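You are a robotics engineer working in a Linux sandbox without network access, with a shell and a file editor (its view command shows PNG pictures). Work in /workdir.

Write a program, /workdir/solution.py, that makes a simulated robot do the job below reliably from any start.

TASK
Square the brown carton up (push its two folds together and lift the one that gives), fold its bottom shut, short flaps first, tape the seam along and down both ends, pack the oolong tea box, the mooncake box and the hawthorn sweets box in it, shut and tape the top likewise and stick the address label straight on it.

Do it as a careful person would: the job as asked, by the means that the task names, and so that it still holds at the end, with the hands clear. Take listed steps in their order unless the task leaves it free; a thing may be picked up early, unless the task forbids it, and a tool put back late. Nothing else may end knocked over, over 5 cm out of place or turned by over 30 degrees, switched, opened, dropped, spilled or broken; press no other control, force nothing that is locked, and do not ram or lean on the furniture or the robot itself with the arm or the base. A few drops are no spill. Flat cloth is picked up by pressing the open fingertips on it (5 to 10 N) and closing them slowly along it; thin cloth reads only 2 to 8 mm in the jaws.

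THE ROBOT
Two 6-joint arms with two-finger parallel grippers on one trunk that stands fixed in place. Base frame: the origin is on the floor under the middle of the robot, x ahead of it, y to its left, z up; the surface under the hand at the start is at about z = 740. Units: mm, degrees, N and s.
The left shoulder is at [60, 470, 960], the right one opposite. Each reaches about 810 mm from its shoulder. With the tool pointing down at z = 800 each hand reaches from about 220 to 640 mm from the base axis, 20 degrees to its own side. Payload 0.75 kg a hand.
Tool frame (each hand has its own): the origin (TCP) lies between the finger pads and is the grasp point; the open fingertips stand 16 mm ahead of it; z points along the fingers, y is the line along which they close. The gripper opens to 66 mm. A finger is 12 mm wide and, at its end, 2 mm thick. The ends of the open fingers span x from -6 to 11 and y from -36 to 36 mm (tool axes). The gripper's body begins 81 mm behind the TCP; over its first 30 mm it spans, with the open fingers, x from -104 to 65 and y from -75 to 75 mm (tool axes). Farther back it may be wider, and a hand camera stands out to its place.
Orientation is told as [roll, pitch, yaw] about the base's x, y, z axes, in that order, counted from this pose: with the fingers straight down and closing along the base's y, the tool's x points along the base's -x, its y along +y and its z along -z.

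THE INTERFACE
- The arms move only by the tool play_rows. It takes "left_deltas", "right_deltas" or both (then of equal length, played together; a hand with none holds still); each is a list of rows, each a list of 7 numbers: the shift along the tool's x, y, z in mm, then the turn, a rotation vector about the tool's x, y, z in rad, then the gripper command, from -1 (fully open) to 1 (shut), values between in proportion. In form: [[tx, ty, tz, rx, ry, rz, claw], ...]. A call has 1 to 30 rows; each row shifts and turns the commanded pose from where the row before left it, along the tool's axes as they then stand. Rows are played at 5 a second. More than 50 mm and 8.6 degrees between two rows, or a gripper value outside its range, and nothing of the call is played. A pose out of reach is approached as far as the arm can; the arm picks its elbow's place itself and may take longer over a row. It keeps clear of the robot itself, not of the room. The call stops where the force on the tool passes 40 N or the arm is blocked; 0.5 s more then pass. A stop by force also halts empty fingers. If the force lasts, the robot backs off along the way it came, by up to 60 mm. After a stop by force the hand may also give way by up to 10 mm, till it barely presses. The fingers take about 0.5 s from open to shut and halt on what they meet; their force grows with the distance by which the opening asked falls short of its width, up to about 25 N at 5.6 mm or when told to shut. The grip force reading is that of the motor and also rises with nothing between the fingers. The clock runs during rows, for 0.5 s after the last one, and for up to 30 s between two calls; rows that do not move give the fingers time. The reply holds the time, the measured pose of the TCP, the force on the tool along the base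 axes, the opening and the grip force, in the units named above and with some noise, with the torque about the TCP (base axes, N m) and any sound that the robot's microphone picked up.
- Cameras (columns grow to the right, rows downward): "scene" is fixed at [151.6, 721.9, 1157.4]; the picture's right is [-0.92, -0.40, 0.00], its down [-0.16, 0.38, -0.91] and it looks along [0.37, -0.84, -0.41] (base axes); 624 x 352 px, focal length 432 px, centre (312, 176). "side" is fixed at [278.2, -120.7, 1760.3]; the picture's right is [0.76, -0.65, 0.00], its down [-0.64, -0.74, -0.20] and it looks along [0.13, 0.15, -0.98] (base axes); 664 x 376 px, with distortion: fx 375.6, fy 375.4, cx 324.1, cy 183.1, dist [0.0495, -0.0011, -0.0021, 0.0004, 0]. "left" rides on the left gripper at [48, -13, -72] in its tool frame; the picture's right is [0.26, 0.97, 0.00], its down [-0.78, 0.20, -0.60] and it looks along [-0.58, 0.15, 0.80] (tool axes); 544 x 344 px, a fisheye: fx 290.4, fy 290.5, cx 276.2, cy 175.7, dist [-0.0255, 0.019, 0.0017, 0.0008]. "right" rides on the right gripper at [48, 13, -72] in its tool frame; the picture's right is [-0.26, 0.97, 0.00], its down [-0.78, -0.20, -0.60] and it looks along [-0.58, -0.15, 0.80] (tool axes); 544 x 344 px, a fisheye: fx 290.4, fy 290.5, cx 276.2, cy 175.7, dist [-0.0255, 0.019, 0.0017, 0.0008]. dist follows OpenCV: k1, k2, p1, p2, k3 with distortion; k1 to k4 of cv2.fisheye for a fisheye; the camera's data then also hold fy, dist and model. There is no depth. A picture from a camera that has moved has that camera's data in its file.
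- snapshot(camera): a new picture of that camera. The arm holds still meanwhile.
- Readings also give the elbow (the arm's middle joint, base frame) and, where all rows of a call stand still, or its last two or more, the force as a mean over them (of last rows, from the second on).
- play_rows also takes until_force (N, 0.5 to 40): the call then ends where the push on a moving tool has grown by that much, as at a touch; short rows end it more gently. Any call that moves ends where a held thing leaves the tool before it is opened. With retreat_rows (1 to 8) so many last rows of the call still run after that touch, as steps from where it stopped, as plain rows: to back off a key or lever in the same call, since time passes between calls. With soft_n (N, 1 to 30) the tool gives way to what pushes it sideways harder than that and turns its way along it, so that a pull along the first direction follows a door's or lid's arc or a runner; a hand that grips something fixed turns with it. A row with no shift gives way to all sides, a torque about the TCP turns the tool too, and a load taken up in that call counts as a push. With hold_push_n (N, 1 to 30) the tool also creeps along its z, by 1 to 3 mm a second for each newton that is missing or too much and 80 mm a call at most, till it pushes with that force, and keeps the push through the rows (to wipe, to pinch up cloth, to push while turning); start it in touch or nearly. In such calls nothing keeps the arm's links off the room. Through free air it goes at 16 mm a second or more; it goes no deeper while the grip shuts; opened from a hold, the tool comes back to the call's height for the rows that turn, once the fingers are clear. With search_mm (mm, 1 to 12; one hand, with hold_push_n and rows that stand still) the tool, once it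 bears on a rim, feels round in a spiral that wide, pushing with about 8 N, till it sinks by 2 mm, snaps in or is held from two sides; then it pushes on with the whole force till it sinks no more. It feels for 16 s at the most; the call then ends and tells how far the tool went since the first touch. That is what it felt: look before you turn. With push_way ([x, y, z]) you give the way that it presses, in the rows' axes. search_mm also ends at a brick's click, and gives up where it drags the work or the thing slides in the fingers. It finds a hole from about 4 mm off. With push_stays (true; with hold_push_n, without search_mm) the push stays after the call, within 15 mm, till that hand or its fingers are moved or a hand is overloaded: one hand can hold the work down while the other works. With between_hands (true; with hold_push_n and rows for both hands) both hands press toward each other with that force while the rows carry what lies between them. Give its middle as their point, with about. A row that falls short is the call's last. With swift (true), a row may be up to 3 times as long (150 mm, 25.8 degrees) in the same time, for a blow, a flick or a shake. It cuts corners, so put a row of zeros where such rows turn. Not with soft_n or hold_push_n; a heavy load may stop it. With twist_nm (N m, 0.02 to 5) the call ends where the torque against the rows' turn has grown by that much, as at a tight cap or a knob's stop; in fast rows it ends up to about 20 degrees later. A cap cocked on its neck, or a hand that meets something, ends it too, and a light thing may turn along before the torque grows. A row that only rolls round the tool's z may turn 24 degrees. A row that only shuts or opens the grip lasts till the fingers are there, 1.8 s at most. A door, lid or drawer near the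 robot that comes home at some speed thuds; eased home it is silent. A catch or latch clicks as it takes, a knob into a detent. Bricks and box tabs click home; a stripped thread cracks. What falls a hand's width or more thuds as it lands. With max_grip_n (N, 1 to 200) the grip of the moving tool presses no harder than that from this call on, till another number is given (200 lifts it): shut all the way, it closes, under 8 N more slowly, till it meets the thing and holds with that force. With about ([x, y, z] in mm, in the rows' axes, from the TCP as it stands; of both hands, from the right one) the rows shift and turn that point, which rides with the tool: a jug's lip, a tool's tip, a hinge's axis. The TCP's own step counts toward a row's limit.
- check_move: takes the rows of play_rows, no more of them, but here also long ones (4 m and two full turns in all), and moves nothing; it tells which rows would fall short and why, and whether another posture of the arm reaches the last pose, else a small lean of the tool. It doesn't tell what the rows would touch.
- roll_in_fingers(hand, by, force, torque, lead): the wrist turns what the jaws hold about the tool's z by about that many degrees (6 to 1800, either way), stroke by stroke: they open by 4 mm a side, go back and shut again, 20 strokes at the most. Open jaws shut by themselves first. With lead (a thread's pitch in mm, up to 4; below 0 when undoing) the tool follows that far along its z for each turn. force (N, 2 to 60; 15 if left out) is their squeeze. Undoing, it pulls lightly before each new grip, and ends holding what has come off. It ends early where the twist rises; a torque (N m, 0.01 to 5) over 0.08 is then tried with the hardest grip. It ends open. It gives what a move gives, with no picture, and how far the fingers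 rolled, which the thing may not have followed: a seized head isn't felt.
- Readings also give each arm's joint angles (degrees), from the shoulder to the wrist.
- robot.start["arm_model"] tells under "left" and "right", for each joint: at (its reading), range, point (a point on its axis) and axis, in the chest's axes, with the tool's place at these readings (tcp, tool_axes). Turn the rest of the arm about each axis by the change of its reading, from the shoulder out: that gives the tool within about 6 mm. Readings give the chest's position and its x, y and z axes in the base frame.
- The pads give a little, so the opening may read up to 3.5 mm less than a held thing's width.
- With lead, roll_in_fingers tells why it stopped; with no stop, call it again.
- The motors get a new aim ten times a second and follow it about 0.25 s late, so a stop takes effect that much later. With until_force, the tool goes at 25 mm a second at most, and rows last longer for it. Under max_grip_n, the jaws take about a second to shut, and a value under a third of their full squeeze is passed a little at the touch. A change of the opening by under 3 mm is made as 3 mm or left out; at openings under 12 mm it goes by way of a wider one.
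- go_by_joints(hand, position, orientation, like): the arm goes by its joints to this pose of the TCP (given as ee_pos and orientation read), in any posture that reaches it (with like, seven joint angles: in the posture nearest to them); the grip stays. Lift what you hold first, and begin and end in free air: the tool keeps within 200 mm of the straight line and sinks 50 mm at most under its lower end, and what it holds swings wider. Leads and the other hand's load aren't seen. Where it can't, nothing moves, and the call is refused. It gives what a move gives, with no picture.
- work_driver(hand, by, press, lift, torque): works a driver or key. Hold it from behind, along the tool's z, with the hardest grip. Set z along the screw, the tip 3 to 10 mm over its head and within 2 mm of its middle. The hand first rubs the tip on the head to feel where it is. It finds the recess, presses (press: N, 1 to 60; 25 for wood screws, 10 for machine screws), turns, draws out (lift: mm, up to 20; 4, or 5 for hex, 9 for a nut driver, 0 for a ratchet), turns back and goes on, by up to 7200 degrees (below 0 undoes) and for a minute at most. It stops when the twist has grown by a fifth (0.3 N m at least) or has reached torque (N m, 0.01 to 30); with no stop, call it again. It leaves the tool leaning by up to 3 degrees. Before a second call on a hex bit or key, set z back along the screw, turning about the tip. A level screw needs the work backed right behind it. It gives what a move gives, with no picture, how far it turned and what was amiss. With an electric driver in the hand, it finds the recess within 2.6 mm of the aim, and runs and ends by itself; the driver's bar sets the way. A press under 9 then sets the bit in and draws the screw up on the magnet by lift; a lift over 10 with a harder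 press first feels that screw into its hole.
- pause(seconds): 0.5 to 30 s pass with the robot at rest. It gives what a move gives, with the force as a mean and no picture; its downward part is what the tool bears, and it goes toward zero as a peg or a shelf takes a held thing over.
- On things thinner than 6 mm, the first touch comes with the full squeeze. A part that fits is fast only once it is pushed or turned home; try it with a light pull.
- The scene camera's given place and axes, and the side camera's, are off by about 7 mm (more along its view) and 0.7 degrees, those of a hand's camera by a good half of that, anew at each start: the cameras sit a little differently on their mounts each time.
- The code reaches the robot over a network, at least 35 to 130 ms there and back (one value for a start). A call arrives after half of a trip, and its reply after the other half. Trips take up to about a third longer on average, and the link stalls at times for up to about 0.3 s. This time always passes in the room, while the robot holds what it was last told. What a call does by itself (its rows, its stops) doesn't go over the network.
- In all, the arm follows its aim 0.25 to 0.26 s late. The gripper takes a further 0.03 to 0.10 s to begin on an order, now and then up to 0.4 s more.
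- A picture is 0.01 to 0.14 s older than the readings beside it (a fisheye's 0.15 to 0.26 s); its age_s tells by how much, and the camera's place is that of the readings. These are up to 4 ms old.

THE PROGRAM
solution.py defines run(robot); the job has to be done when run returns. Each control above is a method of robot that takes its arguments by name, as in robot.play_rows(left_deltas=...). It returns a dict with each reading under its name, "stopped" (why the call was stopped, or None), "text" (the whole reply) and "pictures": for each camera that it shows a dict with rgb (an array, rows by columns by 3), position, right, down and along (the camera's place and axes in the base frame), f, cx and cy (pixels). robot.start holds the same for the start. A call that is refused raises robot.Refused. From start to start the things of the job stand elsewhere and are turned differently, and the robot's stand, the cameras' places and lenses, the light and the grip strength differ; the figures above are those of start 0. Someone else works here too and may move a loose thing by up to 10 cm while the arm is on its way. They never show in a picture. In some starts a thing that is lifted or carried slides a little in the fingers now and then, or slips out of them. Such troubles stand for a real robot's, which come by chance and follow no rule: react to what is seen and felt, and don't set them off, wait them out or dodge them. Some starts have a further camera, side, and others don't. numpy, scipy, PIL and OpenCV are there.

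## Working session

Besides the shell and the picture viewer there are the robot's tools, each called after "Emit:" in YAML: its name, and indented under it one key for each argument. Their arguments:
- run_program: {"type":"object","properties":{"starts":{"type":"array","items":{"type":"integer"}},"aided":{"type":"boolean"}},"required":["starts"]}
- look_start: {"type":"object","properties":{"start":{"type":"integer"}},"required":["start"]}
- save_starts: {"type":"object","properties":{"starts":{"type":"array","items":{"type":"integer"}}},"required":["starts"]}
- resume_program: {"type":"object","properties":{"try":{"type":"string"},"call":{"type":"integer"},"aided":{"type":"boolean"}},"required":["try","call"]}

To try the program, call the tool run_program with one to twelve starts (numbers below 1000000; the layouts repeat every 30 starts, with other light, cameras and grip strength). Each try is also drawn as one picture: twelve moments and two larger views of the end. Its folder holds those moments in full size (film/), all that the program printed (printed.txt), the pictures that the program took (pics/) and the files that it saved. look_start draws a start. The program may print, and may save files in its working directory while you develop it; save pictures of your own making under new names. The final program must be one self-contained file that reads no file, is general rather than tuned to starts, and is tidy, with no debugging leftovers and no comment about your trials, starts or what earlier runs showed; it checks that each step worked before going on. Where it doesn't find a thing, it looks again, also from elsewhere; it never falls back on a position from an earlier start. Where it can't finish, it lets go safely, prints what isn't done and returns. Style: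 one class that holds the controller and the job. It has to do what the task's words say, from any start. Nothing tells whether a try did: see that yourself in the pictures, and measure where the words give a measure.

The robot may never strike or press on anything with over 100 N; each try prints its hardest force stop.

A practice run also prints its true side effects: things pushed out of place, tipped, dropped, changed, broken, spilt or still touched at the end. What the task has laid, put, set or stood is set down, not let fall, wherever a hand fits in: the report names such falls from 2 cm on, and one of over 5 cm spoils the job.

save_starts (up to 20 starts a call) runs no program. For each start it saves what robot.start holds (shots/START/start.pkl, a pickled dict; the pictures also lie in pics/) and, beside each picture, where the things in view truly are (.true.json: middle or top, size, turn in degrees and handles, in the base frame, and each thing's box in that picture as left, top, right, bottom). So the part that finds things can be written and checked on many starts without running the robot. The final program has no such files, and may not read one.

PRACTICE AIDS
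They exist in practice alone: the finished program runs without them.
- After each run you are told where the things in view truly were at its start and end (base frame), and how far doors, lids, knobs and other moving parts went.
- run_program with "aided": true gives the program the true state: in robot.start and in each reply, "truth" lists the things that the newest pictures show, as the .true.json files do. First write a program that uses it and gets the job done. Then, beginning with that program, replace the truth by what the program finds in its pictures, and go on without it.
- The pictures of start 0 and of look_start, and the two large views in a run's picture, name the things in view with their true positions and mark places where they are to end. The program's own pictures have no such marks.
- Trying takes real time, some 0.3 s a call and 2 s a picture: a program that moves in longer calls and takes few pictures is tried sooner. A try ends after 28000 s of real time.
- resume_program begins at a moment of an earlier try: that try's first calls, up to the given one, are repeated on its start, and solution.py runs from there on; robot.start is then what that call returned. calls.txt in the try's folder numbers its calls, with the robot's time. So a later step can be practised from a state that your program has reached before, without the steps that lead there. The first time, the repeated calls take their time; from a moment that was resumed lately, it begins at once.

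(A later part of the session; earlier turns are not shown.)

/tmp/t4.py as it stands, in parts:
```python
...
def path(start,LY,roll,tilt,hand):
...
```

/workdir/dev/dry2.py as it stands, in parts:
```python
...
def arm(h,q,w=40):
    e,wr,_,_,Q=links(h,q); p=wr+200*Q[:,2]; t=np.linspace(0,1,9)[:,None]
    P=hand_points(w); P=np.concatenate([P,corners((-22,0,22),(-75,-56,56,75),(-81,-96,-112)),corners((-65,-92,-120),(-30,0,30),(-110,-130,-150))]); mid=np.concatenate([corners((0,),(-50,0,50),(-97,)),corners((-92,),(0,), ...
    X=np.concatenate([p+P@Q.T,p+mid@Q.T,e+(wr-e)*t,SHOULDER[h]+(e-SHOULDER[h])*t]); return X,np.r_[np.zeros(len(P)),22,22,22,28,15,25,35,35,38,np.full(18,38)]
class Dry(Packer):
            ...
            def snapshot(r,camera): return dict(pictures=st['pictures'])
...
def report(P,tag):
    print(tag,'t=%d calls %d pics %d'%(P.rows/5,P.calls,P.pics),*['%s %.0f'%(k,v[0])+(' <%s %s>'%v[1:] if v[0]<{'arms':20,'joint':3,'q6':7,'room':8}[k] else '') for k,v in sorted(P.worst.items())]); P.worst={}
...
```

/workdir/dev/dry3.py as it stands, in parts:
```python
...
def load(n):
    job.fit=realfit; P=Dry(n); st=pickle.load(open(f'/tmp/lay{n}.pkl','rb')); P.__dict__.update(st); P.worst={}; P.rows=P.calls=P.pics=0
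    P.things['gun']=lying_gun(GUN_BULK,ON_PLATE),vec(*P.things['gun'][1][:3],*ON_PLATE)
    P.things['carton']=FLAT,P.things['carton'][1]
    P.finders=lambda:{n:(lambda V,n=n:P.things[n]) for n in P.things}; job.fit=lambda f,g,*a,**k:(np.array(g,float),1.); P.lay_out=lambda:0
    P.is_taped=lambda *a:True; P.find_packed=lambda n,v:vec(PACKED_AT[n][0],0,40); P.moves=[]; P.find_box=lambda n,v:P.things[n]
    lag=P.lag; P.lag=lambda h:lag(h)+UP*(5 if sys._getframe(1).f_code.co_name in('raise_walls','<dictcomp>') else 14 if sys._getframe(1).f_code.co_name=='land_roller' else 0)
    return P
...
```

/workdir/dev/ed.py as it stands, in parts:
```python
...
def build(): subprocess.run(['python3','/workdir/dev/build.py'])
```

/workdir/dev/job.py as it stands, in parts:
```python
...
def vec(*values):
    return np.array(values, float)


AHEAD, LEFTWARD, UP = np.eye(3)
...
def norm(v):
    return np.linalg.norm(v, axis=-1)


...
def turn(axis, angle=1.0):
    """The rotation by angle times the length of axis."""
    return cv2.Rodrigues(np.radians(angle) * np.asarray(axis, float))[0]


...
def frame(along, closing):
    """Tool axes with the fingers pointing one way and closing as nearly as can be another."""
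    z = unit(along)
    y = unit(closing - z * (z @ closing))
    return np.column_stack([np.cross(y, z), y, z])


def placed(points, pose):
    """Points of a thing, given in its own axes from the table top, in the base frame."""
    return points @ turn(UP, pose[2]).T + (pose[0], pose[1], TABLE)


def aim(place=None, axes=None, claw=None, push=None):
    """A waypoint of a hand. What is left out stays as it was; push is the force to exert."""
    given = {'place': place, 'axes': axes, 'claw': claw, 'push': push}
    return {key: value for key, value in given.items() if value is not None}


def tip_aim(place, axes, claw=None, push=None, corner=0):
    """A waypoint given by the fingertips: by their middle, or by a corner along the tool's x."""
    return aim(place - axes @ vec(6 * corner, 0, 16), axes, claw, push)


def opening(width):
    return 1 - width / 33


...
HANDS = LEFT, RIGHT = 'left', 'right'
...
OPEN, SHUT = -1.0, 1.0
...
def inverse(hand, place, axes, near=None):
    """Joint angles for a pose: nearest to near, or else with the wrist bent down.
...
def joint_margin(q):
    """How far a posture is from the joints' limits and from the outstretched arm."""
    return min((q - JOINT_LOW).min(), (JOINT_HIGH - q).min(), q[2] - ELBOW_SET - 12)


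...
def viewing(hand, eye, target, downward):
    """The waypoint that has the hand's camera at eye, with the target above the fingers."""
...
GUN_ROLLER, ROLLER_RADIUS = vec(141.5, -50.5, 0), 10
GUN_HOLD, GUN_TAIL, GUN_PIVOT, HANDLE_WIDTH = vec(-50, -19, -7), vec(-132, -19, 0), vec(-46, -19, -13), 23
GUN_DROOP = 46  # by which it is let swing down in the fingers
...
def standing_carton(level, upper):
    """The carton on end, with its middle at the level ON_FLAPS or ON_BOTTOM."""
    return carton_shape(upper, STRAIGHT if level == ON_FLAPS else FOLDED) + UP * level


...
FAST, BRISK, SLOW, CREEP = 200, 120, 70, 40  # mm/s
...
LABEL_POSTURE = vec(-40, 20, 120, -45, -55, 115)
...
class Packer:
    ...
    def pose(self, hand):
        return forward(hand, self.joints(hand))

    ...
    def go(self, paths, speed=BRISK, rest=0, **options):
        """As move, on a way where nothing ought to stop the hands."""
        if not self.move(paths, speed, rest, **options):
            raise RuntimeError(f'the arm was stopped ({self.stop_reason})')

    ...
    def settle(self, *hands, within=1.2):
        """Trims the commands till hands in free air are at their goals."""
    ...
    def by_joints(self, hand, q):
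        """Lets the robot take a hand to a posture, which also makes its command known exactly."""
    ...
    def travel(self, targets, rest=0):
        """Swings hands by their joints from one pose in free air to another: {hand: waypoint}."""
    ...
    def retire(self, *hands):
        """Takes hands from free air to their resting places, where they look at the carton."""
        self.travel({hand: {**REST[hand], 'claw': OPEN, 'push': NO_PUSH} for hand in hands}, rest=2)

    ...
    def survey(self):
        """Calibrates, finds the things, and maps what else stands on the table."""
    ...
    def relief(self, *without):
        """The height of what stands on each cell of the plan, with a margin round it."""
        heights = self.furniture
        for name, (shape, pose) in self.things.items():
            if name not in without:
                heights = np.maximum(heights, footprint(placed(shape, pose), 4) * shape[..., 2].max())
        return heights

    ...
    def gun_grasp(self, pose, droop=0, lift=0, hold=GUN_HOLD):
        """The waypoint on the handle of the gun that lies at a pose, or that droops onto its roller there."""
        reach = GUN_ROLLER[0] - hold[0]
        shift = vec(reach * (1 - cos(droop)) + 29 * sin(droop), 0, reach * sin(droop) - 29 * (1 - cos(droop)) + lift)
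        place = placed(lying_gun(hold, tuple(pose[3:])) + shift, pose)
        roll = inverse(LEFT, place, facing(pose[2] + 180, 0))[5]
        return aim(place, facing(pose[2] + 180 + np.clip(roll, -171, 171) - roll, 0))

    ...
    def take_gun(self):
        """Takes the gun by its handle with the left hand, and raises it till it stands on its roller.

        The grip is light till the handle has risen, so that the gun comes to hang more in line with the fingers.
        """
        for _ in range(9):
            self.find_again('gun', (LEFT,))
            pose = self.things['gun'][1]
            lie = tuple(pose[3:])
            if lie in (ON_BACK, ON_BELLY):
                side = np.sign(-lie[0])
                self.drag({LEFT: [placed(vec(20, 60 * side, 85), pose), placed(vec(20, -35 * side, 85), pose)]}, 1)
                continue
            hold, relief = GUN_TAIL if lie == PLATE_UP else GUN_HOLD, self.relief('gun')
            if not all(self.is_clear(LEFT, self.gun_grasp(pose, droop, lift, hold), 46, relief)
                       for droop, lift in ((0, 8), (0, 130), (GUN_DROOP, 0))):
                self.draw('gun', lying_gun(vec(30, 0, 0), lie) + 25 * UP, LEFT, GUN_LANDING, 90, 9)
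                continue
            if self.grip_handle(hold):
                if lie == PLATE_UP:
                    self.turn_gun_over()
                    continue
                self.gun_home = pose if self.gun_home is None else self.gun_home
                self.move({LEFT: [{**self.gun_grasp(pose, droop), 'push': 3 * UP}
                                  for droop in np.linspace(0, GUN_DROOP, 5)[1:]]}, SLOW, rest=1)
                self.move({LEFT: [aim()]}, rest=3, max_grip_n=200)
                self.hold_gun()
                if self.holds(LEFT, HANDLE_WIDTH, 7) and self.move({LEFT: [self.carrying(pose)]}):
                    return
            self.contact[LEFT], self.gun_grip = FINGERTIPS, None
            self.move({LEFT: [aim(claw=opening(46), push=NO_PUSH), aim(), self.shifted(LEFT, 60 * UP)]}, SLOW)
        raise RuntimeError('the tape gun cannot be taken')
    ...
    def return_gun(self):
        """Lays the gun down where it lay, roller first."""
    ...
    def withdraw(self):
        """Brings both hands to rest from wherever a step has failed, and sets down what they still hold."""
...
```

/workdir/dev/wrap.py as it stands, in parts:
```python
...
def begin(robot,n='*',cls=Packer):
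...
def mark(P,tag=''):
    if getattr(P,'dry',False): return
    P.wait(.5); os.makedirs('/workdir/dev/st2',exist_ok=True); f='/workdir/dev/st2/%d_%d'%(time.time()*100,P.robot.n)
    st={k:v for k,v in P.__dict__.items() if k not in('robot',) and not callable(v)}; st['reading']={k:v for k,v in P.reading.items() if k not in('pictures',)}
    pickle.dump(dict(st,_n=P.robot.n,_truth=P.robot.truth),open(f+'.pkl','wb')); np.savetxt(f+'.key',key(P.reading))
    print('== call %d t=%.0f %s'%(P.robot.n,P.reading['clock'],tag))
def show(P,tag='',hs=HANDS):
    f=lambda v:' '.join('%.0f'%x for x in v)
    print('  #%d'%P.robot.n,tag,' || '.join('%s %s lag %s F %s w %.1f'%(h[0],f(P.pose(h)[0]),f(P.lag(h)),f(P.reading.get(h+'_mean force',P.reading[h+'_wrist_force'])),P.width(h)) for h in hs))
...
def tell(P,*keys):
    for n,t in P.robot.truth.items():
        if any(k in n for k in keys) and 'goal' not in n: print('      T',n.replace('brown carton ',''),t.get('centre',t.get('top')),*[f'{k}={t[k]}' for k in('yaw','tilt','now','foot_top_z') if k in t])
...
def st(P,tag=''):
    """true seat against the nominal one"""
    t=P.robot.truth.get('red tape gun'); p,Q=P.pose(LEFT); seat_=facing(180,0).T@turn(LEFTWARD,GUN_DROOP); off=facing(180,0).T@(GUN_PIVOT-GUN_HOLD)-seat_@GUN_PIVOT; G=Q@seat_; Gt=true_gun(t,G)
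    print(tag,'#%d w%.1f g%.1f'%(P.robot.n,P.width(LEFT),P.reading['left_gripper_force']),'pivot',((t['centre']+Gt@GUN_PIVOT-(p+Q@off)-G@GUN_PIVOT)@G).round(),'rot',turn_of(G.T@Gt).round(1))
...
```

View /workdir/v/m.png

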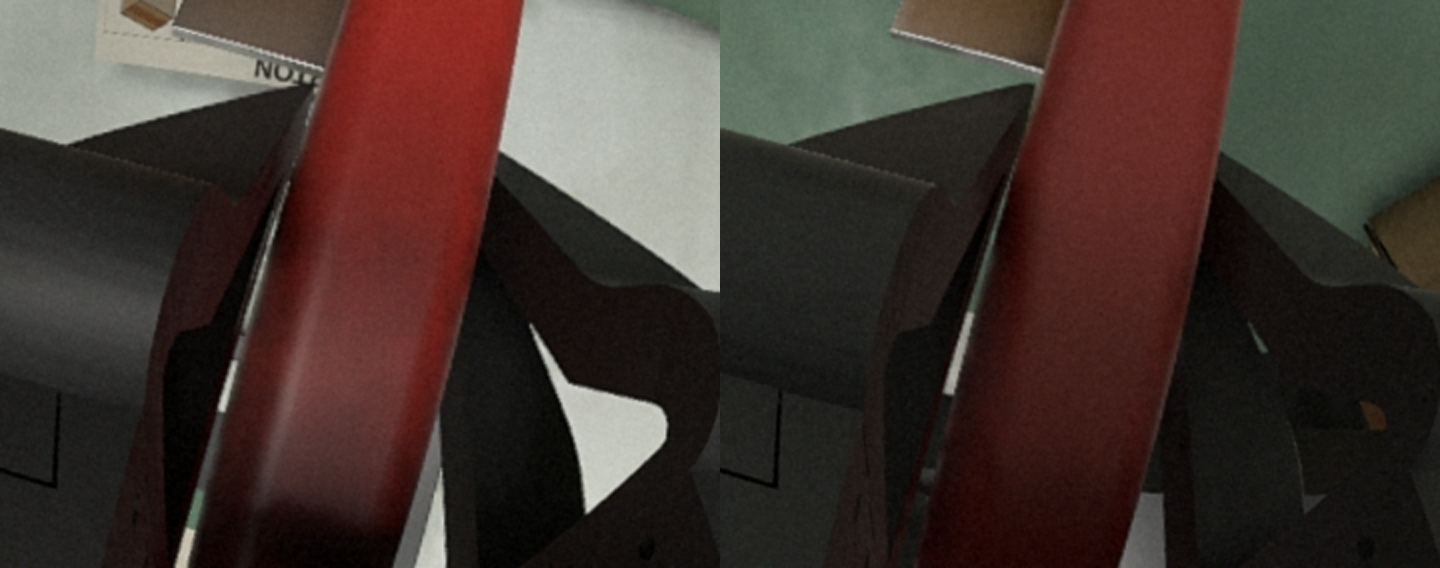

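```bash
cd /workdir; python3 - <<'E'
import sys; sys.path.insert(0,'dev'); from ed import *
rep('60',"np.clip(roll, -171, 171)","np.clip(roll, -169, 169)")
rep('60',"""            lie = tuple(pose[3:])
            if lie in""","""            lie = tuple(pose[3:])
            if self.gun_home is None:
                self.gun_home = pose
            if lie in""")
rep('60',"""                self.gun_home = pose if self.gun_home is None else self.gun_home
""","")
build()
E
cat > solution.py <<'E'
import sys; sys.path.insert(0,'/workdir/dev')
from wrap import *
import job, wrap as W
def run(robot):
    P=begin(robot); P.survey(); mark(P,'survey')
    def s(tag):
        P.robot.snapshot(camera='scene'); st(P,tag)
    for depth in (4,-1,-7,-11):
        GUN_HOLD[2]=depth; GUN_PIVOT[2]=depth-6
        try:
            P.take_gun(); s('depth %d carry'%depth)
            b=P.goal[LEFT].copy()
            for lean,flat in ((12,0),(24,0),(24,10)):
                P.go({LEFT:[aim(b['place'],turn(b['axes'][:,0]*np.sign(np.cross(b['axes'][:,0],b['axes'][:,1])[2]),lean)@b['axes']@turn(LEFTWARD,-flat))]},rest=3); s('   lean %d flat %d cz %.2f'%(lean,flat,P.pose(LEFT)[1][2,1]))
            P.go({LEFT:[aim(b['place'],b['axes'])]}); P.return_gun()
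        except RuntimeError as e: print('FAIL',e); P.withdraw()
    print('\n'*3000)
E
cat > /tmp/g.py <<'E'
import sys; sys.path.insert(0,'/workdir/dev')
from dry3 import *
for n in (7,10,16,21,25,29):
    P=load(n); P.take_gun(); b=P.goal[LEFT].copy()
    print(n,[round(joint_margin(inverse(LEFT,b['place'],turn(b['axes'][:,0]*np.sign(np.cross(b['axes'][:,0],b['axes'][:,1])[2]),lean)@b['axes']@turn(LEFTWARD,-flat)))) for lean,flat in ((12,0),(24,0),(24,10))])
    w=b['axes']@turn(LEFTWARD,-10); print((w@P.gun_grip[1])[:,0].round(2),(b['axes']@P.gun_grip[1])[:,0].round(2),(b['axes']@P.gun_grip[1])[:,1].round(2),b['axes'][:,1].round(2))
E
python3 /tmp/g.py
```

```text
7 [13, 1, 1]
[ 0.6  0.1 -0.8] [ 0.7  0.1 -0.7] [-0.2  1.  -0. ] [ 0.2 -1.   0. ]
10 [13, 1, 0]
[ 0.5  0.2 -0.8] [ 0.6  0.3 -0.7] [-0.5  0.9 -0. ] [ 0.5 -0.9  0. ]
16 [13, 1, 0]
[ 0.5  0.1 -0.8] [ 0.7  0.2 -0.7] [-0.3  1.   0. ] [ 0.3 -1.  -0. ]
21 [11, -1, -1]
[ 0.6  0.1 -0.8] [ 0.7  0.1 -0.7] [-0.1  1.  -0. ] [ 0.1 -1.   0. ]
25 [8, -4, -4]
[ 0.6  0.1 -0.8] [ 0.7  0.1 -0.7] [-0.2  1.  -0. ] [ 0.2 -1.   0. ]
29 [7, -5, -5]
[ 0.5  0.1 -0.8] [ 0.7  0.2 -0.7] [-0.2  1.  -0. ] [ 0.2 -1.   0. ]
```

```bash
cd /workdir; cat > solution.py <<'E'
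import sys; sys.path.insert(0,'/workdir/dev')
from wrap import *
def run(robot):
    P=begin(robot); P.survey(); mark(P,'survey')
    def s(tag):
        P.robot.snapshot(camera='scene'); st(P,tag)
    for depth in (4,-1,-7,-11):
        GUN_HOLD[2]=depth; GUN_PIVOT[2]=depth-6
        try:
            P.take_gun(); s('depth %d carry'%depth)
            a=P.goal[LEFT].copy(); Q=turn(UP,30)@a['axes']
            P.go({LEFT:[aim(axes=Q)]})
            for lean,flat in ((0,0),(15,0),(25,0),(25,15)):
                P.go({LEFT:[aim(a['place'],Q@turn(AHEAD,-lean)@turn(LEFTWARD,flat))]},rest=3); s('   lean %d flat %d cz %.2f'%(lean,flat,P.pose(LEFT)[1][2,1]))
            P.go({LEFT:[aim(a['place'],Q),aim(a['place'],a['axes'])]}); P.return_gun()
        except RuntimeError as e: print('FAIL',e); P.withdraw()
    print('\n'*3000)
E
cat > /tmp/g.py <<'E'
import sys; sys.path.insert(0,'/workdir/dev')
from dry3 import *
for n in (7,10,16,21,22,26):
    P=load(n); P.take_gun(); b=P.goal[LEFT].copy(); Q=turn(UP,30)@b['axes']
    W=[Q@turn(AHEAD,-lean)@turn(LEFTWARD,flat) for lean,flat in ((0,0),(15,0),(25,0),(25,15))]
    print(n,[round(joint_margin(inverse(LEFT,b['place'],w))) for w in W],[w[2,1].round(2) for w in W],(W[-1]@P.gun_grip[1])[:,0].round(2))
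E
python3 /tmp/g.py
```

```text
7 [53, 44, 33, 57] [np.float64(0.0), np.float64(0.26), np.float64(0.42), np.float64(0.42)] [ 0.8  0.4 -0.5]
10 [53, 44, 33, 56] [np.float64(0.0), np.float64(0.26), np.float64(0.42), np.float64(0.42)] [ 0.7  0.6 -0.5]
16 [53, 44, 33, 57] [np.float64(-0.0), np.float64(0.26), np.float64(0.42), np.float64(0.42)] [ 0.8  0.5 -0.5]
21 [51, 42, 31, 53] [np.float64(0.0), np.float64(0.26), np.float64(0.42), np.float64(0.42)] [ 0.8  0.3 -0.5]
22 [54, 46, 36, 60] [np.float64(0.0), np.float64(0.26), np.float64(0.42), np.float64(0.42)] [ 0.7  0.6 -0.5]
26 [48, 38, 27, 47] [np.float64(-0.0), np.float64(0.26), np.float64(0.42), np.float64(0.42)] [ 0.7  0.6 -0.5]
```

Emit:
run_program:
  starts: [7,22]
  aided: true

```text
start 7: the program ran to its end; ended at 263 s after 181 calls; force stops 0; side effects: none; picture: runs/117_start7/film.png
truly, at the start (base frame, mm): brown carton middle [420.0, 109.0, 742.0], turned -88.0 degrees; oolong tea box middle [336.0, -268.0, 760.0], turned 60.0 degrees; brown carton inside top [375.0, 107.0, 813.0], turned -88.0 degrees; mooncake box middle [459.0, -354.0, 758.0], turned 76.0 degrees; hawthorn sweets box middle [320.0, -436.0, 756.0], turned -87.0 degrees; address label middle [651.0, -282.0, 815.0], turned -79.0 degrees; brown carton left bottom flap middle [336.0, 135.0, 748.0], turned to 0.0 degrees (shut 90.0, open 0.0); brown carton front bottom flap middle [334.0, 105.0, 742.0], turned to 0.0 degrees (shut 90.0, open 0.0); brown carton left wall middle [419.0, 139.0, 748.0], turned to 2.0 degrees (shut 90.0, open 0.0); brown carton back bottom flap middle [339.0, -35.0, 751.0], turned to 0.0 degrees (shut 90.0, open 0.0); brown carton back wall middle [426.0, -31.0, 751.0],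 turned to 178.0 degrees (shut 90.0, open 0.0); brown carton right bottom flap middle [345.0, -65.0, 744.0], turned to -0.0 degrees (shut 90.0, open 0.0); brown carton left top flap middle [501.0, 142.0, 748.0], turned to 0.0 degrees (shut 90.0, open 0.0); brown carton front top flap middle [506.0, 112.0, 742.0], turned to 0.0 degrees (shut 90.0, open 0.0); brown carton right wall middle [427.0, -62.0, 744.0], turned to 2.0 degrees (shut 90.0, open 0.0); brown carton back top flap middle [512.0, -28.0, 751.0], turned to 0.0 degrees (shut 90.0, open 0.0)
truly, at the end (base frame, mm): brown carton middle [420.0, 109.0, 742.0], turned -88.0 degrees; oolong tea box middle [336.0, -268.0, 760.0], turned 60.0 degrees; brown carton inside top [375.0, 107.0, 813.0], turned -88.0 degrees; mooncake box middle [459.0, -354.0, 758.0], turned 76.0 degrees; hawthorn sweets box middle [320.0, -436.0, 756.0], turned -87.0 degrees; address label middle [651.0, -282.0, 815.0], turned -79.0 degrees; red tape gun middle [443.0, 359.0, 769.0], turned 11.0 degrees; brown carton left wall middle [419.0, 139.0, 748.0], turned to 2.0 degrees (shut 90.0, open 0.0); brown carton left bottom flap middle [336.0, 135.0, 748.0], turned to 0.0 degrees (shut 90.0, open 0.0); brown carton left top flap middle [501.0, 142.0, 748.0], turned to 0.0 degrees (shut 90.0, open 0.0); brown carton front bottom flap middle [334.0, 105.0, 742.0], turned to 0.0 degrees (shut 90.0, open 0.0); brown carton front top flap middle [506.0, 112.0, 742.0], turned to 0.0 degrees (shut 90.0, open 0.0); brown carton right bottom flap middle [345.0, -65.0, 744.0], turned to -0.0 degrees (shut 90.0, open 0.0); brown carton back wall middle [426.0, -31.0, 751.0], turned to 178.0 degrees (shut 90.0, open 0.0); brown carton back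 bottom flap middle [339.0, -35.0, 751.0], turned to 0.0 degrees (shut 90.0, open 0.0); brown carton right wall middle [427.0, -62.0, 744.0], turned to 2.0 degrees (shut 90.0, open 0.0)
truly, parts that move: brown carton left bottom flap turns from 90 (shut) to 0 (open) degrees: 0 at the start, 0 to 0 on the way, 0 at the end; brown carton front bottom flap turns from 90 (shut) to 0 (open) degrees: 0 at the start, 0 to 0 on the way, 0 at the end; brown carton left wall turns from 90 (shut) to 0 (open) degrees: 2 at the start, 2 to 2 on the way, 2 at the end; brown carton back bottom flap turns from 90 (shut) to 0 (open) degrees: 0 at the start, 0 to 0 on the way, 0 at the end; brown carton back wall turns from 90 (shut) to 0 (open) degrees: 178 at the start, 178 to 178 on the way, 178 at the end; brown carton right bottom flap turns from 90 (shut) to 0 (open) degrees: -0 at the start, -0 to -0 on the way, -0 at the end; brown carton left top flap turns from 90 (shut) to 0 (open) degrees: 0 at the start, 0 to 0 on the way, 0 at the end; brown carton front top flap turns from 90 (shut) to 0 (open) degrees: 0 at the start, 0 to 0 on the way, 0 at the end

start 22: the program ran to its end; ended at 272 s after 175 calls; force stops 0; side effects: none; picture: runs/117_start22/film.png
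truly, at the start (base frame, mm): brown carton middle [451.0, 111.0, 742.0], turned -78.0 degrees; oolong tea box middle [377.0, -229.0, 760.0], turned -12.0 degrees; brown carton inside top [407.0, 102.0, 813.0], turned -78.0 degrees; mooncake box middle [465.0, -383.0, 758.0], turned -125.0 degrees; hawthorn sweets box middle [314.0, -371.0, 756.0], turned -27.0 degrees; address label middle [616.0, -223.0, 815.0], turned -67.0 degrees; brown carton left bottom flap middle [364.0, 124.0, 748.0], turned to 0.0 degrees (shut 90.0, open 0.0); brown carton front bottom flap middle [366.0, 94.0, 742.0], turned to 0.0 degrees (shut 90.0, open 0.0); brown carton left wall middle [445.0, 141.0, 748.0], turned to 2.0 degrees (shut 90.0, open 0.0); brown carton back bottom flap middle [394.0, -43.0, 751.0], turned to 0.0 degrees (shut 90.0, open 0.0); brown carton back wall middle [479.0, -26.0, 751.0], turned to 178.0 degrees (shut 90.0, open 0.0); brown carton right bottom flap middle [404.0, -72.0, 744.0], turned to -0.0 degrees (shut 90.0, open 0.0); brown carton left top flap middle [526.0, 157.0, 748.0], turned to 0.0 degrees (shut 90.0, open 0.0); brown carton front top flap middle [536.0, 129.0, 742.0], turned to 0.0 degrees (shut 90.0, open 0.0); brown carton right wall middle [485.0, -55.0, 744.0], turned to 2.0 degrees (shut 90.0, open 0.0); brown carton back top flap middle [564.0, -8.0, 751.0], turned to 0.0 degrees (shut 90.0, open 0.0)
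truly, at the end (base frame, mm): brown carton middle [451.0, 111.0, 742.0], turned -78.0 degrees; oolong tea box middle [377.0, -229.0, 760.0], turned -12.0 degrees; brown carton inside top [407.0, 102.0, 813.0], turned -78.0 degrees; mooncake box middle [465.0, -383.0, 758.0], turned -125.0 degrees; hawthorn sweets box middle [314.0, -371.0, 756.0], turned -27.0 degrees; address label middle [616.0, -223.0, 815.0], turned -67.0 degrees; red tape gun middle [516.0, 417.0, 769.0], turned 21.0 degrees; brown carton left top flap middle [526.0, 157.0, 748.0], turned to 0.0 degrees (shut 90.0, open 0.0); brown carton left wall middle [445.0, 141.0, 748.0], turned to 2.0 degrees (shut 90.0, open 0.0); brown carton front top flap middle [536.0, 129.0, 742.0], turned to 0.0 degrees (shut 90.0, open 0.0); brown carton left bottom flap middle [364.0, 124.0, 748.0], turned to 0.0 degrees (shut 90.0, open 0.0); brown carton front bottom flap middle [366.0, 94.0, 742.0], turned to 0.0 degrees (shut 90.0, open 0.0); brown carton right bottom flap middle [404.0, -72.0, 744.0], turned to -0.0 degrees (shut 90.0, open 0.0); brown carton back bottom flap middle [394.0, -43.0, 751.0], turned to 0.0 degrees (shut 90.0, open 0.0); brown carton right wall middle [485.0, -55.0, 744.0], turned to 2.0 degrees (shut 90.0, open 0.0); brown carton back wall middle [479.0, -26.0, 751.0], turned to 178.0 degrees (shut 90.0, open 0.0)
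truly, parts that move: brown carton left bottom flap turns from 90 (shut) to 0 (open) degrees: 0 at the start, 0 to 0 on the way, 0 at the end; brown carton front bottom flap turns from 90 (shut) to 0 (open) degrees: 0 at the start, 0 to 0 on the way, 0 at the end; brown carton left wall turns from 90 (shut) to 0 (open) degrees: 2 at the start, 2 to 2 on the way, 2 at the end; brown carton back bottom flap turns from 90 (shut) to 0 (open) degrees: 0 at the start, 0 to 0 on the way, 0 at the end; brown carton back wall turns from 90 (shut) to 0 (open) degrees: 178 at the start, 178 to 178 on the way, 178 at the end; brown carton right bottom flap turns from 90 (shut) to 0 (open) degrees: -0 at the start, -0 to -0 on the way, -0 at the end; brown carton left top flap turns from 90 (shut) to 0 (open) degrees: 0 at the start, 0 to 0 on the way, 0 at the end; brown carton front top flap turns from 90 (shut) to 0 (open) degrees: 0 at the start, 0 to 0 on the way, 0 at the end
```

```bash
cd /workdir; for d in runs/117*; do echo $d; grep -v '^$' $d/printed.txt | cut -c1-160; done
```

```text
runs/117_start22
== call 36 t=54 survey
   !!#48 ['stopped in row 24 (left hand): the held thing left the tool; the commanded pose is now the measured one']
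FAIL the arm was stopped (stopped in row 24 (left hand): the held thing left the tool; the commanded pose is now the measured one)
depth -1 carry #74 w21.8 g32.1 pivot [1. 0. 1.] rot [ 0.2 -0.9 -0.9]
   lean 0 flat 0 cz -0.00 #77 w21.8 g32.0 pivot [3. 1. 2.] rot [-0.1 -0.4 -0.9]
   lean 15 flat 0 cz 0.25 #79 w21.8 g32.3 pivot [ 2. -0.  2.] rot [-2.9 -1.4 -1.3]
   lean 25 flat 0 cz 0.42 #81 w21.8 g32.6 pivot [2. 0. 2.] rot [-0.1 -0.6 -1.1]
   lean 25 flat 15 cz 0.42 #83 w21.8 g32.2 pivot [3. 0. 2.] rot [-1.1 -0.7 -1. ]
depth -7 carry #111 w21.8 g31.8 pivot [ 5. -2.  2.] rot [-4.7  1.2 -0. ]
   lean 0 flat 0 cz -0.01 #114 w21.8 g31.4 pivot [ 4. -3.  2.] rot [-5.3  1.2  0.1]
   lean 15 flat 0 cz 0.25 #116 w21.8 g31.0 pivot [ 5. -3. -0.] rot [-2.6  1.4 -0.4]
   lean 25 flat 0 cz 0.41 #118 w21.8 g31.3 pivot [ 5. -2. -1.] rot [-2.7  1.8 -0.1]
   lean 25 flat 15 cz 0.42 #120 w21.8 g31.0 pivot [ 5. -2. -1.] rot [-3.   0.8 -0.7]
depth -11 carry #148 w20.7 g32.5 pivot [ 4. -5.  6.] rot [-20.9  -5.8   2.5]
   lean 0 flat 0 cz -0.00 #151 w20.7 g32.4 pivot [ 4. -6.  6.] rot [-19.2  -5.3   2.5]
   lean 15 flat 0 cz 0.26 #153 w20.7 g32.8 pivot [ 4. -4.  4.] rot [-10.9  -3.7   2.3]
   lean 25 flat 0 cz 0.42 #155 w20.7 g32.4 pivot [ 4. -2.  3.] rot [-9.  -2.6  2.7]
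   lean 25 flat 15 cz 0.43 #157 w20.7 g32.6 pivot [ 4. -3.  2.] rot [-10.7  -3.4   2.3]
runs/117_start7
== call 36 t=52 survey
depth 4 carry #53 w21.8 g26.0 pivot [ 2.  3. -0.] rot [-2.5 -0.5 -0.3]
   lean 0 flat 0 cz 0.00 #56 w21.8 g26.4 pivot [3. 2. 1.] rot [ 0.4 -0.4 -0.3]
   lean 15 flat 0 cz 0.26 #58 w21.8 g26.4 pivot [3. 2. 2.] rot [-2.9 -0.9 -0.4]
   lean 25 flat 0 cz 0.42 #60 w21.8 g26.2 pivot [3. 2. 1.] rot [-0.8 -0.2 -0.3]
   lean 25 flat 15 cz 0.42 #62 w21.8 g27.0 pivot [4. 2. 1.] rot [-0.4 -0.7 -0.3]
depth -1 carry #89 w21.8 g26.1 pivot [-1.  1.  0.] rot [-12.8  -2.8  -0.3]
   lean 0 flat 0 cz 0.01 #92 w21.8 g26.8 pivot [-0.  2. -1.] rot [ 0.8 -0.3  0.1]
   lean 15 flat 0 cz 0.26 #94 w21.8 g25.9 pivot [-0.  2. -0.] rot [-3.6 -1.3 -0.5]
   lean 25 flat 0 cz 0.43 #96 w21.8 g26.5 pivot [-1.  1. -0.] rot [-1.4 -0.9 -0.6]
   lean 25 flat 15 cz 0.42 #98 w21.8 g26.4 pivot [ 0.  2. -0.] rot [-0.9 -1.2  0.1]
depth -7 carry #125 w22.1 g25.4 pivot [3. 3. 0.] rot [-2.9  0.7  0.5]
   lean 0 flat 0 cz -0.01 #128 w22.1 g25.9 pivot [4. 0. 6.] rot [-19.5  -2.8   0.3]
   lean 15 flat 0 cz 0.25 #130 w22.1 g26.1 pivot [3. 2. 3.] rot [-10.2  -1.3   0.3]
   lean 25 flat 0 cz 0.41 #132 w22.1 g26.3 pivot [3. 2. 3.] rot [-7.8 -0.5  0.1]
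   lean 25 flat 15 cz 0.42 #134 w22.1 g25.9 pivot [3. 2. 3.] rot [-6.8 -0.1  0.4]
depth -11 carry #160 w19.5 g27.3 pivot [2. 1. 7.] rot [-12.7  -5.6  -0.5]
   lean 0 flat 0 cz -0.01 #163 w19.5 g27.0 pivot [3. 3. 6.] rot [-3.  -4.  -0.1]
   lean 15 flat 0 cz 0.26 #165 w19.5 g27.0 pivot [3. 1. 7.] rot [-8.7 -5.  -0.6]
   lean 25 flat 0 cz 0.42 #167 w19.5 g27.0 pivot [2. 2. 7.] rot [-6.1 -4.2 -0.3]
   lean 25 flat 15 cz 0.42 #169 w19.5 g27.3 pivot [3. 2. 7.] rot [-6.7 -4.3 -0.3]
```

```bash
cd /workdir; cat > /tmp/g.py <<'E'
import sys; sys.path.insert(0,'/workdir/dev')
from dry3 import *
for n in range(30):
    P=load(n); pose=P.things['feeder'][1]
    for b in BOXES: del P.things[b]
    P.things['carton']=standing_carton(ON_BOTTOM,FOLDED),vec(*WORK_POSE,*FOLDED)
    rel=P.relief('feeder'); out=[]
    for flip in (-1,1):
      for skew in (0,15,30,45):
        def at(along,lift): return aim(placed(vec(along-55,0,75+lift),pose),turn(UP,pose[2])@turn(LEFTWARD,16)@turn(UP,skew)@frame(AHEAD,flip*UP))
        c=1e9; jm=1e9; q5=1e9; q=LABEL_POSTURE-(0,0,0,0,0,180*(flip>0))
        W=[at(*a) for a in ((-45,110),(-40,4),(0,2),(-40,10),(-55,22),(-70,35),(-82,60),(-95,85),(-100,140))]
        for w in W:
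            q=inverse(RIGHT,w['place'],w['axes'],q); X,r=arm(RIGHT,q,30)
            # distance to carton box and shelf
            L=(X-placed(0*UP,WORK_POSE))@turn(UP,WORK_POSE[2]); d=norm(np.maximum(0,np.abs(L-(0,0,54))-(103,73,54)))-r
            s=norm(np.maximum(0,np.c_[X[:,0]-SHELF_FRONT,X[:,2]-TABLE-SHELF_HEIGHT]))-r
            c=min(c,d.min(),s.min()); jm=min(jm,joint_margin(q)); q5=min(q5,abs(q[4]))
        out.append('%3d/%2d/%2d'%(min(c,99),jm,q5))
    print('%2d'%n,pose.round(),' '.join(out[:4]),'|',' '.join(out[4:]))
E
python3 /tmp/g.py
```

```text
 0 [ 519. -364.  -30.]  27/26/69  12/33/62   7/29/58   7/22/55 |  27/26/69  12/33/62   7/29/58   7/22/55
 1 [ 615. -217.   16.]  81/28/40  87/28/39  87/26/48  87/21/59 |  81/28/40  87/28/39  87/26/48  87/21/59
 2 [ 597. -187.  -31.] -13/10/74 -12/17/62  -3/21/53   0/23/47 | -13/10/74 -12/17/62  10/21/53  28/23/47
 3 [ 670. -201.   17.]  87/23/34  87/23/35  87/20/44  87/15/57 |  87/23/34  87/23/35  87/20/44  87/15/57
 4 [ 523. -270.    7.]  15/25/53  16/19/45  29/19/48  42/24/60 |  15/25/53  16/19/45  29/19/48  46/24/60
 5 [ 525. -285.  -11.]  15/31/62  12/32/55  12/25/50  22/22/52 |  15/31/62  12/32/55  12/25/50  22/22/52
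 6 [ 575. -143.  -10.] -21/19/61 -15/23/51 -12/25/44  16/25/43 |  -6/19/61   5/23/51  16/25/44  36/25/43
 7 [ 651. -282.   11.]  87/27/38  87/27/39  87/24/48  87/20/60 |  87/27/38  87/27/39  87/24/48  87/20/60
 8 [ 592. -298.  -13.]  44/28/57  59/30/49  59/30/45  67/28/48 |  61/28/57  59/30/49  59/30/45  67/28/48
 9 [ 545. -274.   37.]  63/27/51  73/31/59  87/27/69  87/18/79 |  63/27/51  87/31/59  87/27/69  87/18/79
10 [ 603. -198.  -34.] -11/ 8/76 -12/16/63   0/21/55   0/22/47 | -11/ 8/76 -12/16/63  14/21/55  30/22/47
11 [ 650. -230.    0.]  51/24/45  77/25/38  87/25/38  87/22/47 |  87/24/45  87/25/38  87/25/38  87/22/47
12 [ 517. -317.    2.]  12/21/55  15/15/46  15/15/48  34/20/62 |  12/21/55  15/15/46  15/15/48  34/20/62
13 [ 550. -230.    0.]  30/30/55  30/31/48  39/29/45  52/28/51 |  31/30/55  30/31/48  39/29/45  52/28/51
14 [ 576. -344.  -30.]  61/26/66  54/29/58  50/30/52  50/29/50 |  71/26/66  56/29/58  50/30/52  50/29/50
15 [ 585. -129.  -31.] -28/ 2/80 -22/11/65 -22/17/55 -13/20/47 | -28/ 2/80 -22/11/65 -22/17/55  -2/20/47
16 [ 420. -327.    3.] -22/10/64 -21/ 1/56 -10/-2/35 -14/ 2/66 | -22/10/64 -21/ 1/56 -10/-2/35 -14/ 2/66
17 [ 575. -221.    0.]  21/28/53  49/30/46  55/29/43  73/27/50 |  50/28/53  49/30/46  55/29/43  73/27/50
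18 [ 602. -154.    0.]  -4/22/52   0/25/42  25/25/39  67/23/43 |  32/22/52  45/25/42  69/25/39  87/23/43
19 [ 629. -196.  -21.]  -2/14/63   8/20/53  13/22/44  28/23/41 |  -2/14/63  23/20/53  59/22/44  72/23/41
20 [ 516. -250.   -6.]  12/31/61  10/32/54  11/25/49  22/23/51 |  12/31/61  10/32/54  11/25/49  22/23/51
21 [ 495. -365.  -10.]   5/23/61   2/14/55   1/10/47   2/11/57 |   5/23/61   2/14/55   1/10/47   2/11/57
22 [ 616. -223.   23.]  87/29/38  87/28/43  87/24/53  87/19/65 |  87/29/38  87/28/43  87/24/53  87/19/65
23 [ 545. -210.   10.]  26/31/50  34/29/43  49/28/46  59/28/56 |  26/31/50  34/29/43  49/28/46  72/28/56
24 [ 611. -256.   20.]  82/30/39  87/29/44  87/26/54  87/21/66 |  82/30/39  87/29/44  87/26/54  87/21/66
25 [ 466. -172.   29.]   0/19/45   3/18/44  12/22/55  32/28/67 |   4/19/45  15/18/44  39/22/55  72/28/67
26 [ 585. -144.  -26.] -21/ 9/73 -18/16/61 -13/20/52 -13/22/45 | -17/ 9/73 -18/16/61  -1/20/52   4/22/45
27 [ 600. -230.    0.]  30/27/50  63/29/43  74/28/42  87/26/49 |  66/27/50  65/29/43  74/28/42  87/26/49
28 [ 643. -198.    5.]  35/23/43  66/25/37  87/24/38  87/21/48 |  87/23/43  87/25/37  87/24/38  87/21/48
29 [ 567. -252.  -31.]   0/20/71   5/25/63   2/27/55  25/27/51 |   0/20/71  34/25/63  44/27/55  44/27/51
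```

```bash
cd /workdir; cat > /tmp/g.py <<'E'
import sys; sys.path.insert(0,'/workdir/dev')
from dry3 import *
for n in range(30):
    P=load(n); pose=P.things['feeder'][1]; out=[]
    for flip,tilt in ((-1,26),(-1,34),(1,26),(1,34),(1,42)):
      o=[]
      for skew in (0,np.clip(15-pose[2],0,40)):
        def at(along,lift): return tip_aim(placed(vec(along-40,0,73+lift),pose),turn(UP,pose[2])@turn(LEFTWARD,tilt)@turn(UP,skew)@frame(AHEAD,flip*UP))
        c=1e9; jm=1e9; q5=1e9; q=LABEL_POSTURE-(0,0,0,0,0,180*(flip>0))
        W=[at(*a) for a in ((-40,110),(-35,4),(0,2),(-40,10),(-55,22),(-70,35),(-82,60),(-95,85),(-100,140))]
        for w in W:
            q=inverse(RIGHT,w['place'],w['axes'],q); X,r=arm(RIGHT,q,30)
            L=(X-placed(0*UP,WORK_POSE))@turn(UP,WORK_POSE[2]); d=norm(np.maximum(0,np.abs(L-(0,0,54))-(103,73,54)))-r
            s=norm(np.maximum(0,np.c_[X[:,0]-SHELF_FRONT,X[:,2]-TABLE-SHELF_HEIGHT]))-r
            c=min(c,d.min(),s.min()); jm=min(jm,joint_margin(q)); q5=min(q5,abs(q[4]))
        o.append('%3d/%2d/%2d'%(min(c,99),jm,q5))
      out.append(' '.join(o))
    print('%2d %3d'%(n,pose[2]),' |'.join(out))
E
python3 /tmp/g.py
```

```text
 0 -30  64/33/58  33/23/40 | 83/25/50  56/24/29 | 63/33/58  33/23/40 | 84/37/50  56/24/29 | 87/41/43  79/26/17
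 1  16  87/33/23  87/33/23 | 87/16/13  87/16/13 | 87/33/23  87/33/23 | 87/36/13  87/36/13 | 87/37/10  87/37/10
 2 -31   8/14/68  28/28/38 | 12/ 9/64  40/31/29 |  8/14/68  34/28/38 | 12/17/64  40/31/29 | 29/19/62  47/33/21
 3  17  87/27/17  87/27/17 | 87/ 5/ 9  87/ 5/ 9 | 87/27/17  87/27/17 | 87/29/ 9  87/29/ 9 | 87/-27/ 7  87/-27/ 7
 4   7  59/27/37  62/24/30 | 75/17/27  76/24/18 | 59/27/37  62/24/30 | 75/31/27  76/27/18 | 86/35/22  87/32/10
 5 -11  45/33/52  53/27/35 | 53/21/43  78/29/22 | 62/38/52  53/27/35 | 78/42/43  78/29/22 | 87/45/35  87/32/ 9
 6 -10   0/20/52  14/30/33 |  2/10/47  35/33/24 |  3/24/52  29/30/33 |  2/26/47  44/33/24 | 16/28/44  45/35/17
 7  11  87/32/21  87/33/19 | 87/18/10  87/35/ 6 | 87/32/21  87/33/19 | 87/35/10  87/35/ 6 | 87/-58/ 8  87/15/ 3
 8 -13  64/29/47  87/36/29 | 83/16/38  87/38/16 | 87/34/47  87/36/29 | 87/37/38  87/38/16 | 87/39/32  87/42/ 5
 9  37  86/30/34  86/30/34 | 87/33/24  87/33/24 | 87/30/34  87/30/34 | 87/17/24  87/17/24 | 87/38/20  87/38/20
10 -34  15/13/70  33/27/39 | 20/ 8/66  43/30/31 | 15/13/70  37/27/39 | 20/16/66  43/30/31 | 36/18/64  51/32/23
11   0  70/27/34  87/30/21 | 87/ 7/27  87/28/10 | 87/28/34  87/30/21 | 87/30/27  87/32/10 | 87/31/23  87/28/ 6
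12   2  55/23/38  57/18/26 | 70/16/28  69/22/13 | 55/23/38  57/18/26 | 70/27/28  69/22/13 | 81/31/23  81/26/ 3
13   0  30/32/43  68/35/31 | 39/17/36  73/32/19 | 73/36/43  73/35/31 | 87/39/36  87/38/19 | 87/42/28  87/42/12
14 -30  79/28/56  74/35/37 | 87/19/49  87/36/26 | 87/32/56  74/35/37 | 87/35/49  87/36/26 | 87/38/43  87/38/15
15 -31 -19/ 6/75   0/24/40 |-12/ 3/72   0/27/33 |-19/ 6/75   0/24/40 |-12/ 9/72   0/27/33 |  0/11/70   6/29/26
16   3 -11/12/48  -8/ 4/35 |  0/14/38   0/ 7/20 |-11/12/48  -8/ 4/35 |  0/14/38   0/ 7/20 | 13/17/33  14/11/11
17   0  26/30/41  60/36/29 | 44/15/34  69/31/18 | 81/34/41  87/36/29 | 87/37/34  87/39/18 | 87/39/27  87/41/11
18   0   7/23/42  23/30/28 | 25/ 8/35  42/21/20 | 42/27/42  59/30/28 | 54/29/35  71/32/20 | 61/30/31  84/34/13
19 -21  31/16/56  53/28/29 | 48/ 6/52  77/30/19 | 37/19/56  81/28/29 | 48/21/52  86/30/19 | 58/22/50  87/32/10
20  -6  30/32/51  53/29/35 | 33/20/42  68/32/23 | 55/38/51  53/29/35 | 68/42/42  68/32/23 | 80/44/34  80/35/12
21 -10  42/25/47  40/12/26 | 50/20/39  49/15/11 | 42/25/47  40/12/26 | 50/27/39  49/15/11 | 64/30/31  61/19/ 4
22  23  87/34/19  87/34/19 | 87/37/ 4  87/37/ 4 | 87/34/19  87/34/19 | 87/37/ 4  87/37/ 4 | 87/38/ 2  87/38/ 2
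23  10  45/36/35  57/35/31 | 48/16/27  61/20/21 | 70/37/35  72/35/31 | 87/41/27  87/38/21 | 87/43/21  87/43/16
24  20  87/36/19  87/36/19 | 87/38/ 5  87/38/ 5 | 87/36/19  87/36/19 | 87/38/ 5  87/38/ 5 | 87/40/ 3  87/40/ 3
25  29  28/22/26  28/22/26 | 43/18/16  43/18/16 | 37/22/26  37/22/26 | 43/26/16  43/26/16 | 58/31/10  58/31/10
26 -26 -16/13/67  10/27/36 |  0/ 7/64  15/30/28 |-16/13/67  10/27/36 |  0/16/64  15/30/28 |  6/18/62  22/32/20
27   0  44/30/38  75/34/26 | 60/13/32  86/32/15 | 87/32/38  87/34/26 | 87/35/32  87/37/15 | 87/37/25  87/39/ 9
28   5  56/28/31  73/29/22 | 73/ 6/25  87/17/13 | 87/28/31  87/29/22 | 87/30/25  87/32/13 | 87/31/21  87/33/ 8
29 -31  24/23/63  46/33/40 | 32/17/58  69/37/30 | 24/25/63  68/33/40 | 32/28/58  86/37/30 | 45/30/54  87/39/20
```

```bash
cd /workdir; ls runs/114_start10/pics | tail -24 | grep png | tr '\n' ' '; python3 -c "
import cv2,numpy as np,glob
f=sorted(glob.glob('runs/117_start22/pics/*_right.png'))
print(f)
a=[cv2.imread(x) for x in f[:8]]
cv2.imwrite('v/m.png',np.hstack([cv2.resize(a[6],None,fx=1.4,fy=1.4),cv2.resize(a[1],None,fx=1.4,fy=1.4)]))"
```

```text
669_left.png 670_right.png 671_scene.png 672_side.png 675_left.png 676_right.png 677_scene.png 678_side.png 680_left.png 681_right.png 682_scene.png 683_side.png ['runs/117_start22/pics/000_right.png', 'runs/117_start22/pics/006_right.png', 'runs/117_start22/pics/011_right.png', 'runs/117_start22/pics/015_right.png', 'runs/117_start22/pics/018_right.png', 'runs/117_start22/pics/022_right.png', 'runs/117_start22/pics/025_right.png', 'runs/117_start22/pics/029_right.png', 'runs/117_start22/pics/033_right.png', 'runs/117_start22/pics/038_right.png']
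```

View /workdir/v/m.png

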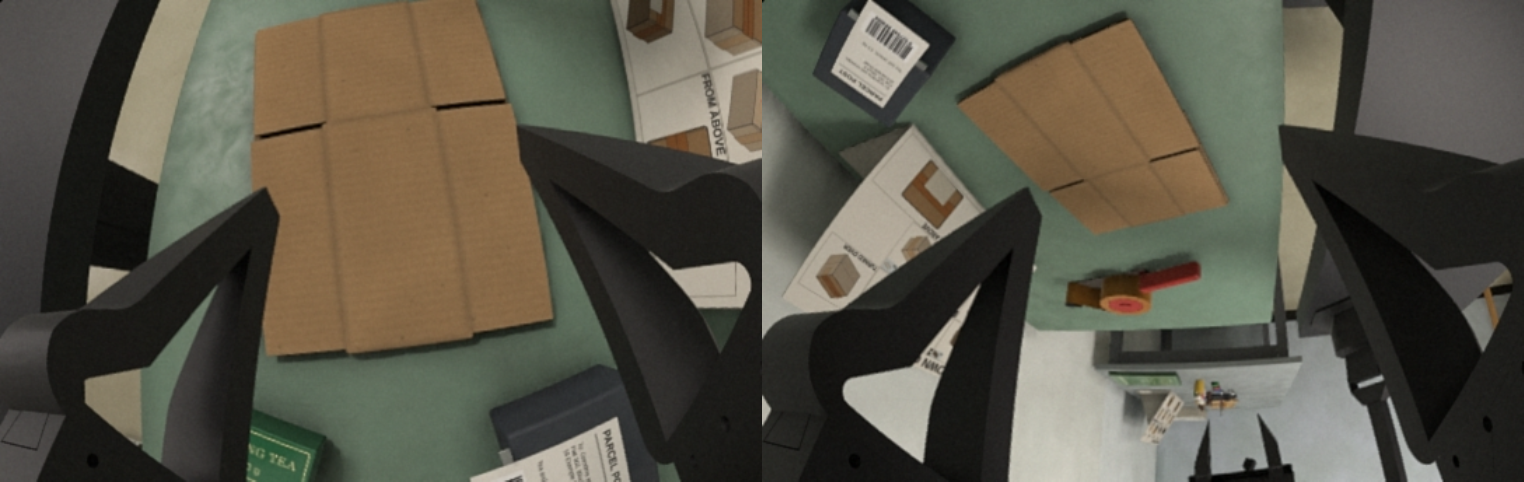

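```bash
cd /workdir; python3 - <<'E'
import sys; sys.path.insert(0,'dev'); from ed import *
rep('20',"vec(-50, -19, -7), vec(-132, -19, 0), vec(-46, -19, -13), 23","vec(-50, -19, -2), vec(-132, -19, 0), vec(-46, -19, -8), 23")
build()
E
cat > /tmp/lab.py <<'E'
def take(P,tilt,skew,path):
    pose=P.things['feeder'][1]
    def at(along,lift,claw=None): return tip_aim(placed(vec(along-40,0,73+lift),pose),turn(UP,pose[2])@turn(LEFTWARD,tilt)@turn(UP,skew)@frame(AHEAD,UP),claw)
    start=at(-35,110); P.go({RIGHT:[aim(claw=opening(30))]})
    P.by_joints(RIGHT,inverse(RIGHT,start['place'],start['axes'],LABEL_POSTURE-(0,0,0,0,0,180)))
    P.go({RIGHT:[at(-35,4)]},SLOW,rest=1); P.settle(RIGHT); yield 'before'
    P.go({RIGHT:[at(0,0)]},CREEP,rest=1); P.settle(RIGHT); yield 'in'
    P.go({RIGHT:[aim(claw=SHUT)]},rest=5,max_grip_n=200); yield 'shut'
    for p in path: P.go({RIGHT:[at(*p)]},CREEP); yield p
E
cat > solution.py <<'E'
import sys; sys.path.insert(0,'/workdir/dev')
from wrap import *
exec(open('/tmp/lab.py').read())
def run(robot):
    P=begin(robot); P.survey(); pose=P.things['feeder'][1]; print(pose); ims=[]
    if pose[0]<450: cfg=32,0,[(-8,12),(-10,40),(-10,80),(-10,150)]
    elif pose[1]>-135: cfg=32,40,[(-20,10),(-30,40),(-30,80),(-30,150)]
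    else: cfg=24,40,[(0,12),(5,40),(10,80),(10,150)]
    print(cfg); P.travel({LEFT:viewing(LEFT,vec(470,60,980),vec(*pose[:2],830),UP)})
    try:
        for tag in take(P,*cfg):
            show(P,str(tag),[RIGHT]); ims.append(np.hstack([cv2.resize(P.robot.snapshot(camera=c)['pictures'][c]['rgb'][...,::-1],(400,253)) for c in ('left','right')])); tell(P,'label')
    except RuntimeError as e: print('FAIL',e)
    ims+=[ims[0]*0]*(8-len(ims)); cv2.imwrite('lab.png',np.vstack([np.hstack(ims[i:i+2]) for i in range(0,8,2)]))
    print('\n'*3000)
E
cat > /tmp/g.py <<'E'
import sys; sys.path.insert(0,'/workdir/dev')
from dry3 import *
exec(open('/tmp/lab.py').read())
for n,cfg in ((16,(32,0,[(-8,12),(-10,40),(-10,80),(-10,150)])),(15,(32,40,[(-20,10),(-30,40),(-30,80),(-30,150)])),(26,(24,40,[(0,12),(5,40),(10,80),(10,150)]))):
    P=load(n); pose=P.things['feeder'][1]; P.retire(*HANDS); P.travel({LEFT:viewing(LEFT,vec(470,60,980),vec(*pose[:2],830),UP)}); list(take(P,*cfg)); report(P,n)
E
python3 /tmp/g.py
```

```text
16 t=19 calls 11 pics 0 arms 164 joint 18 q6 35 room -16 < ('r', 0, array([ 371., -336.,  799.]))>
15 t=19 calls 11 pics 0 arms 29 joint 23 q6 33 room -18 < ('r', 0, array([ 543., -109.,  797.]))>
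26 t=19 calls 11 pics 0 arms 51 joint 25 q6 30 room -20 < ('r', 4, array([ 529., -138.,  795.]))>
```

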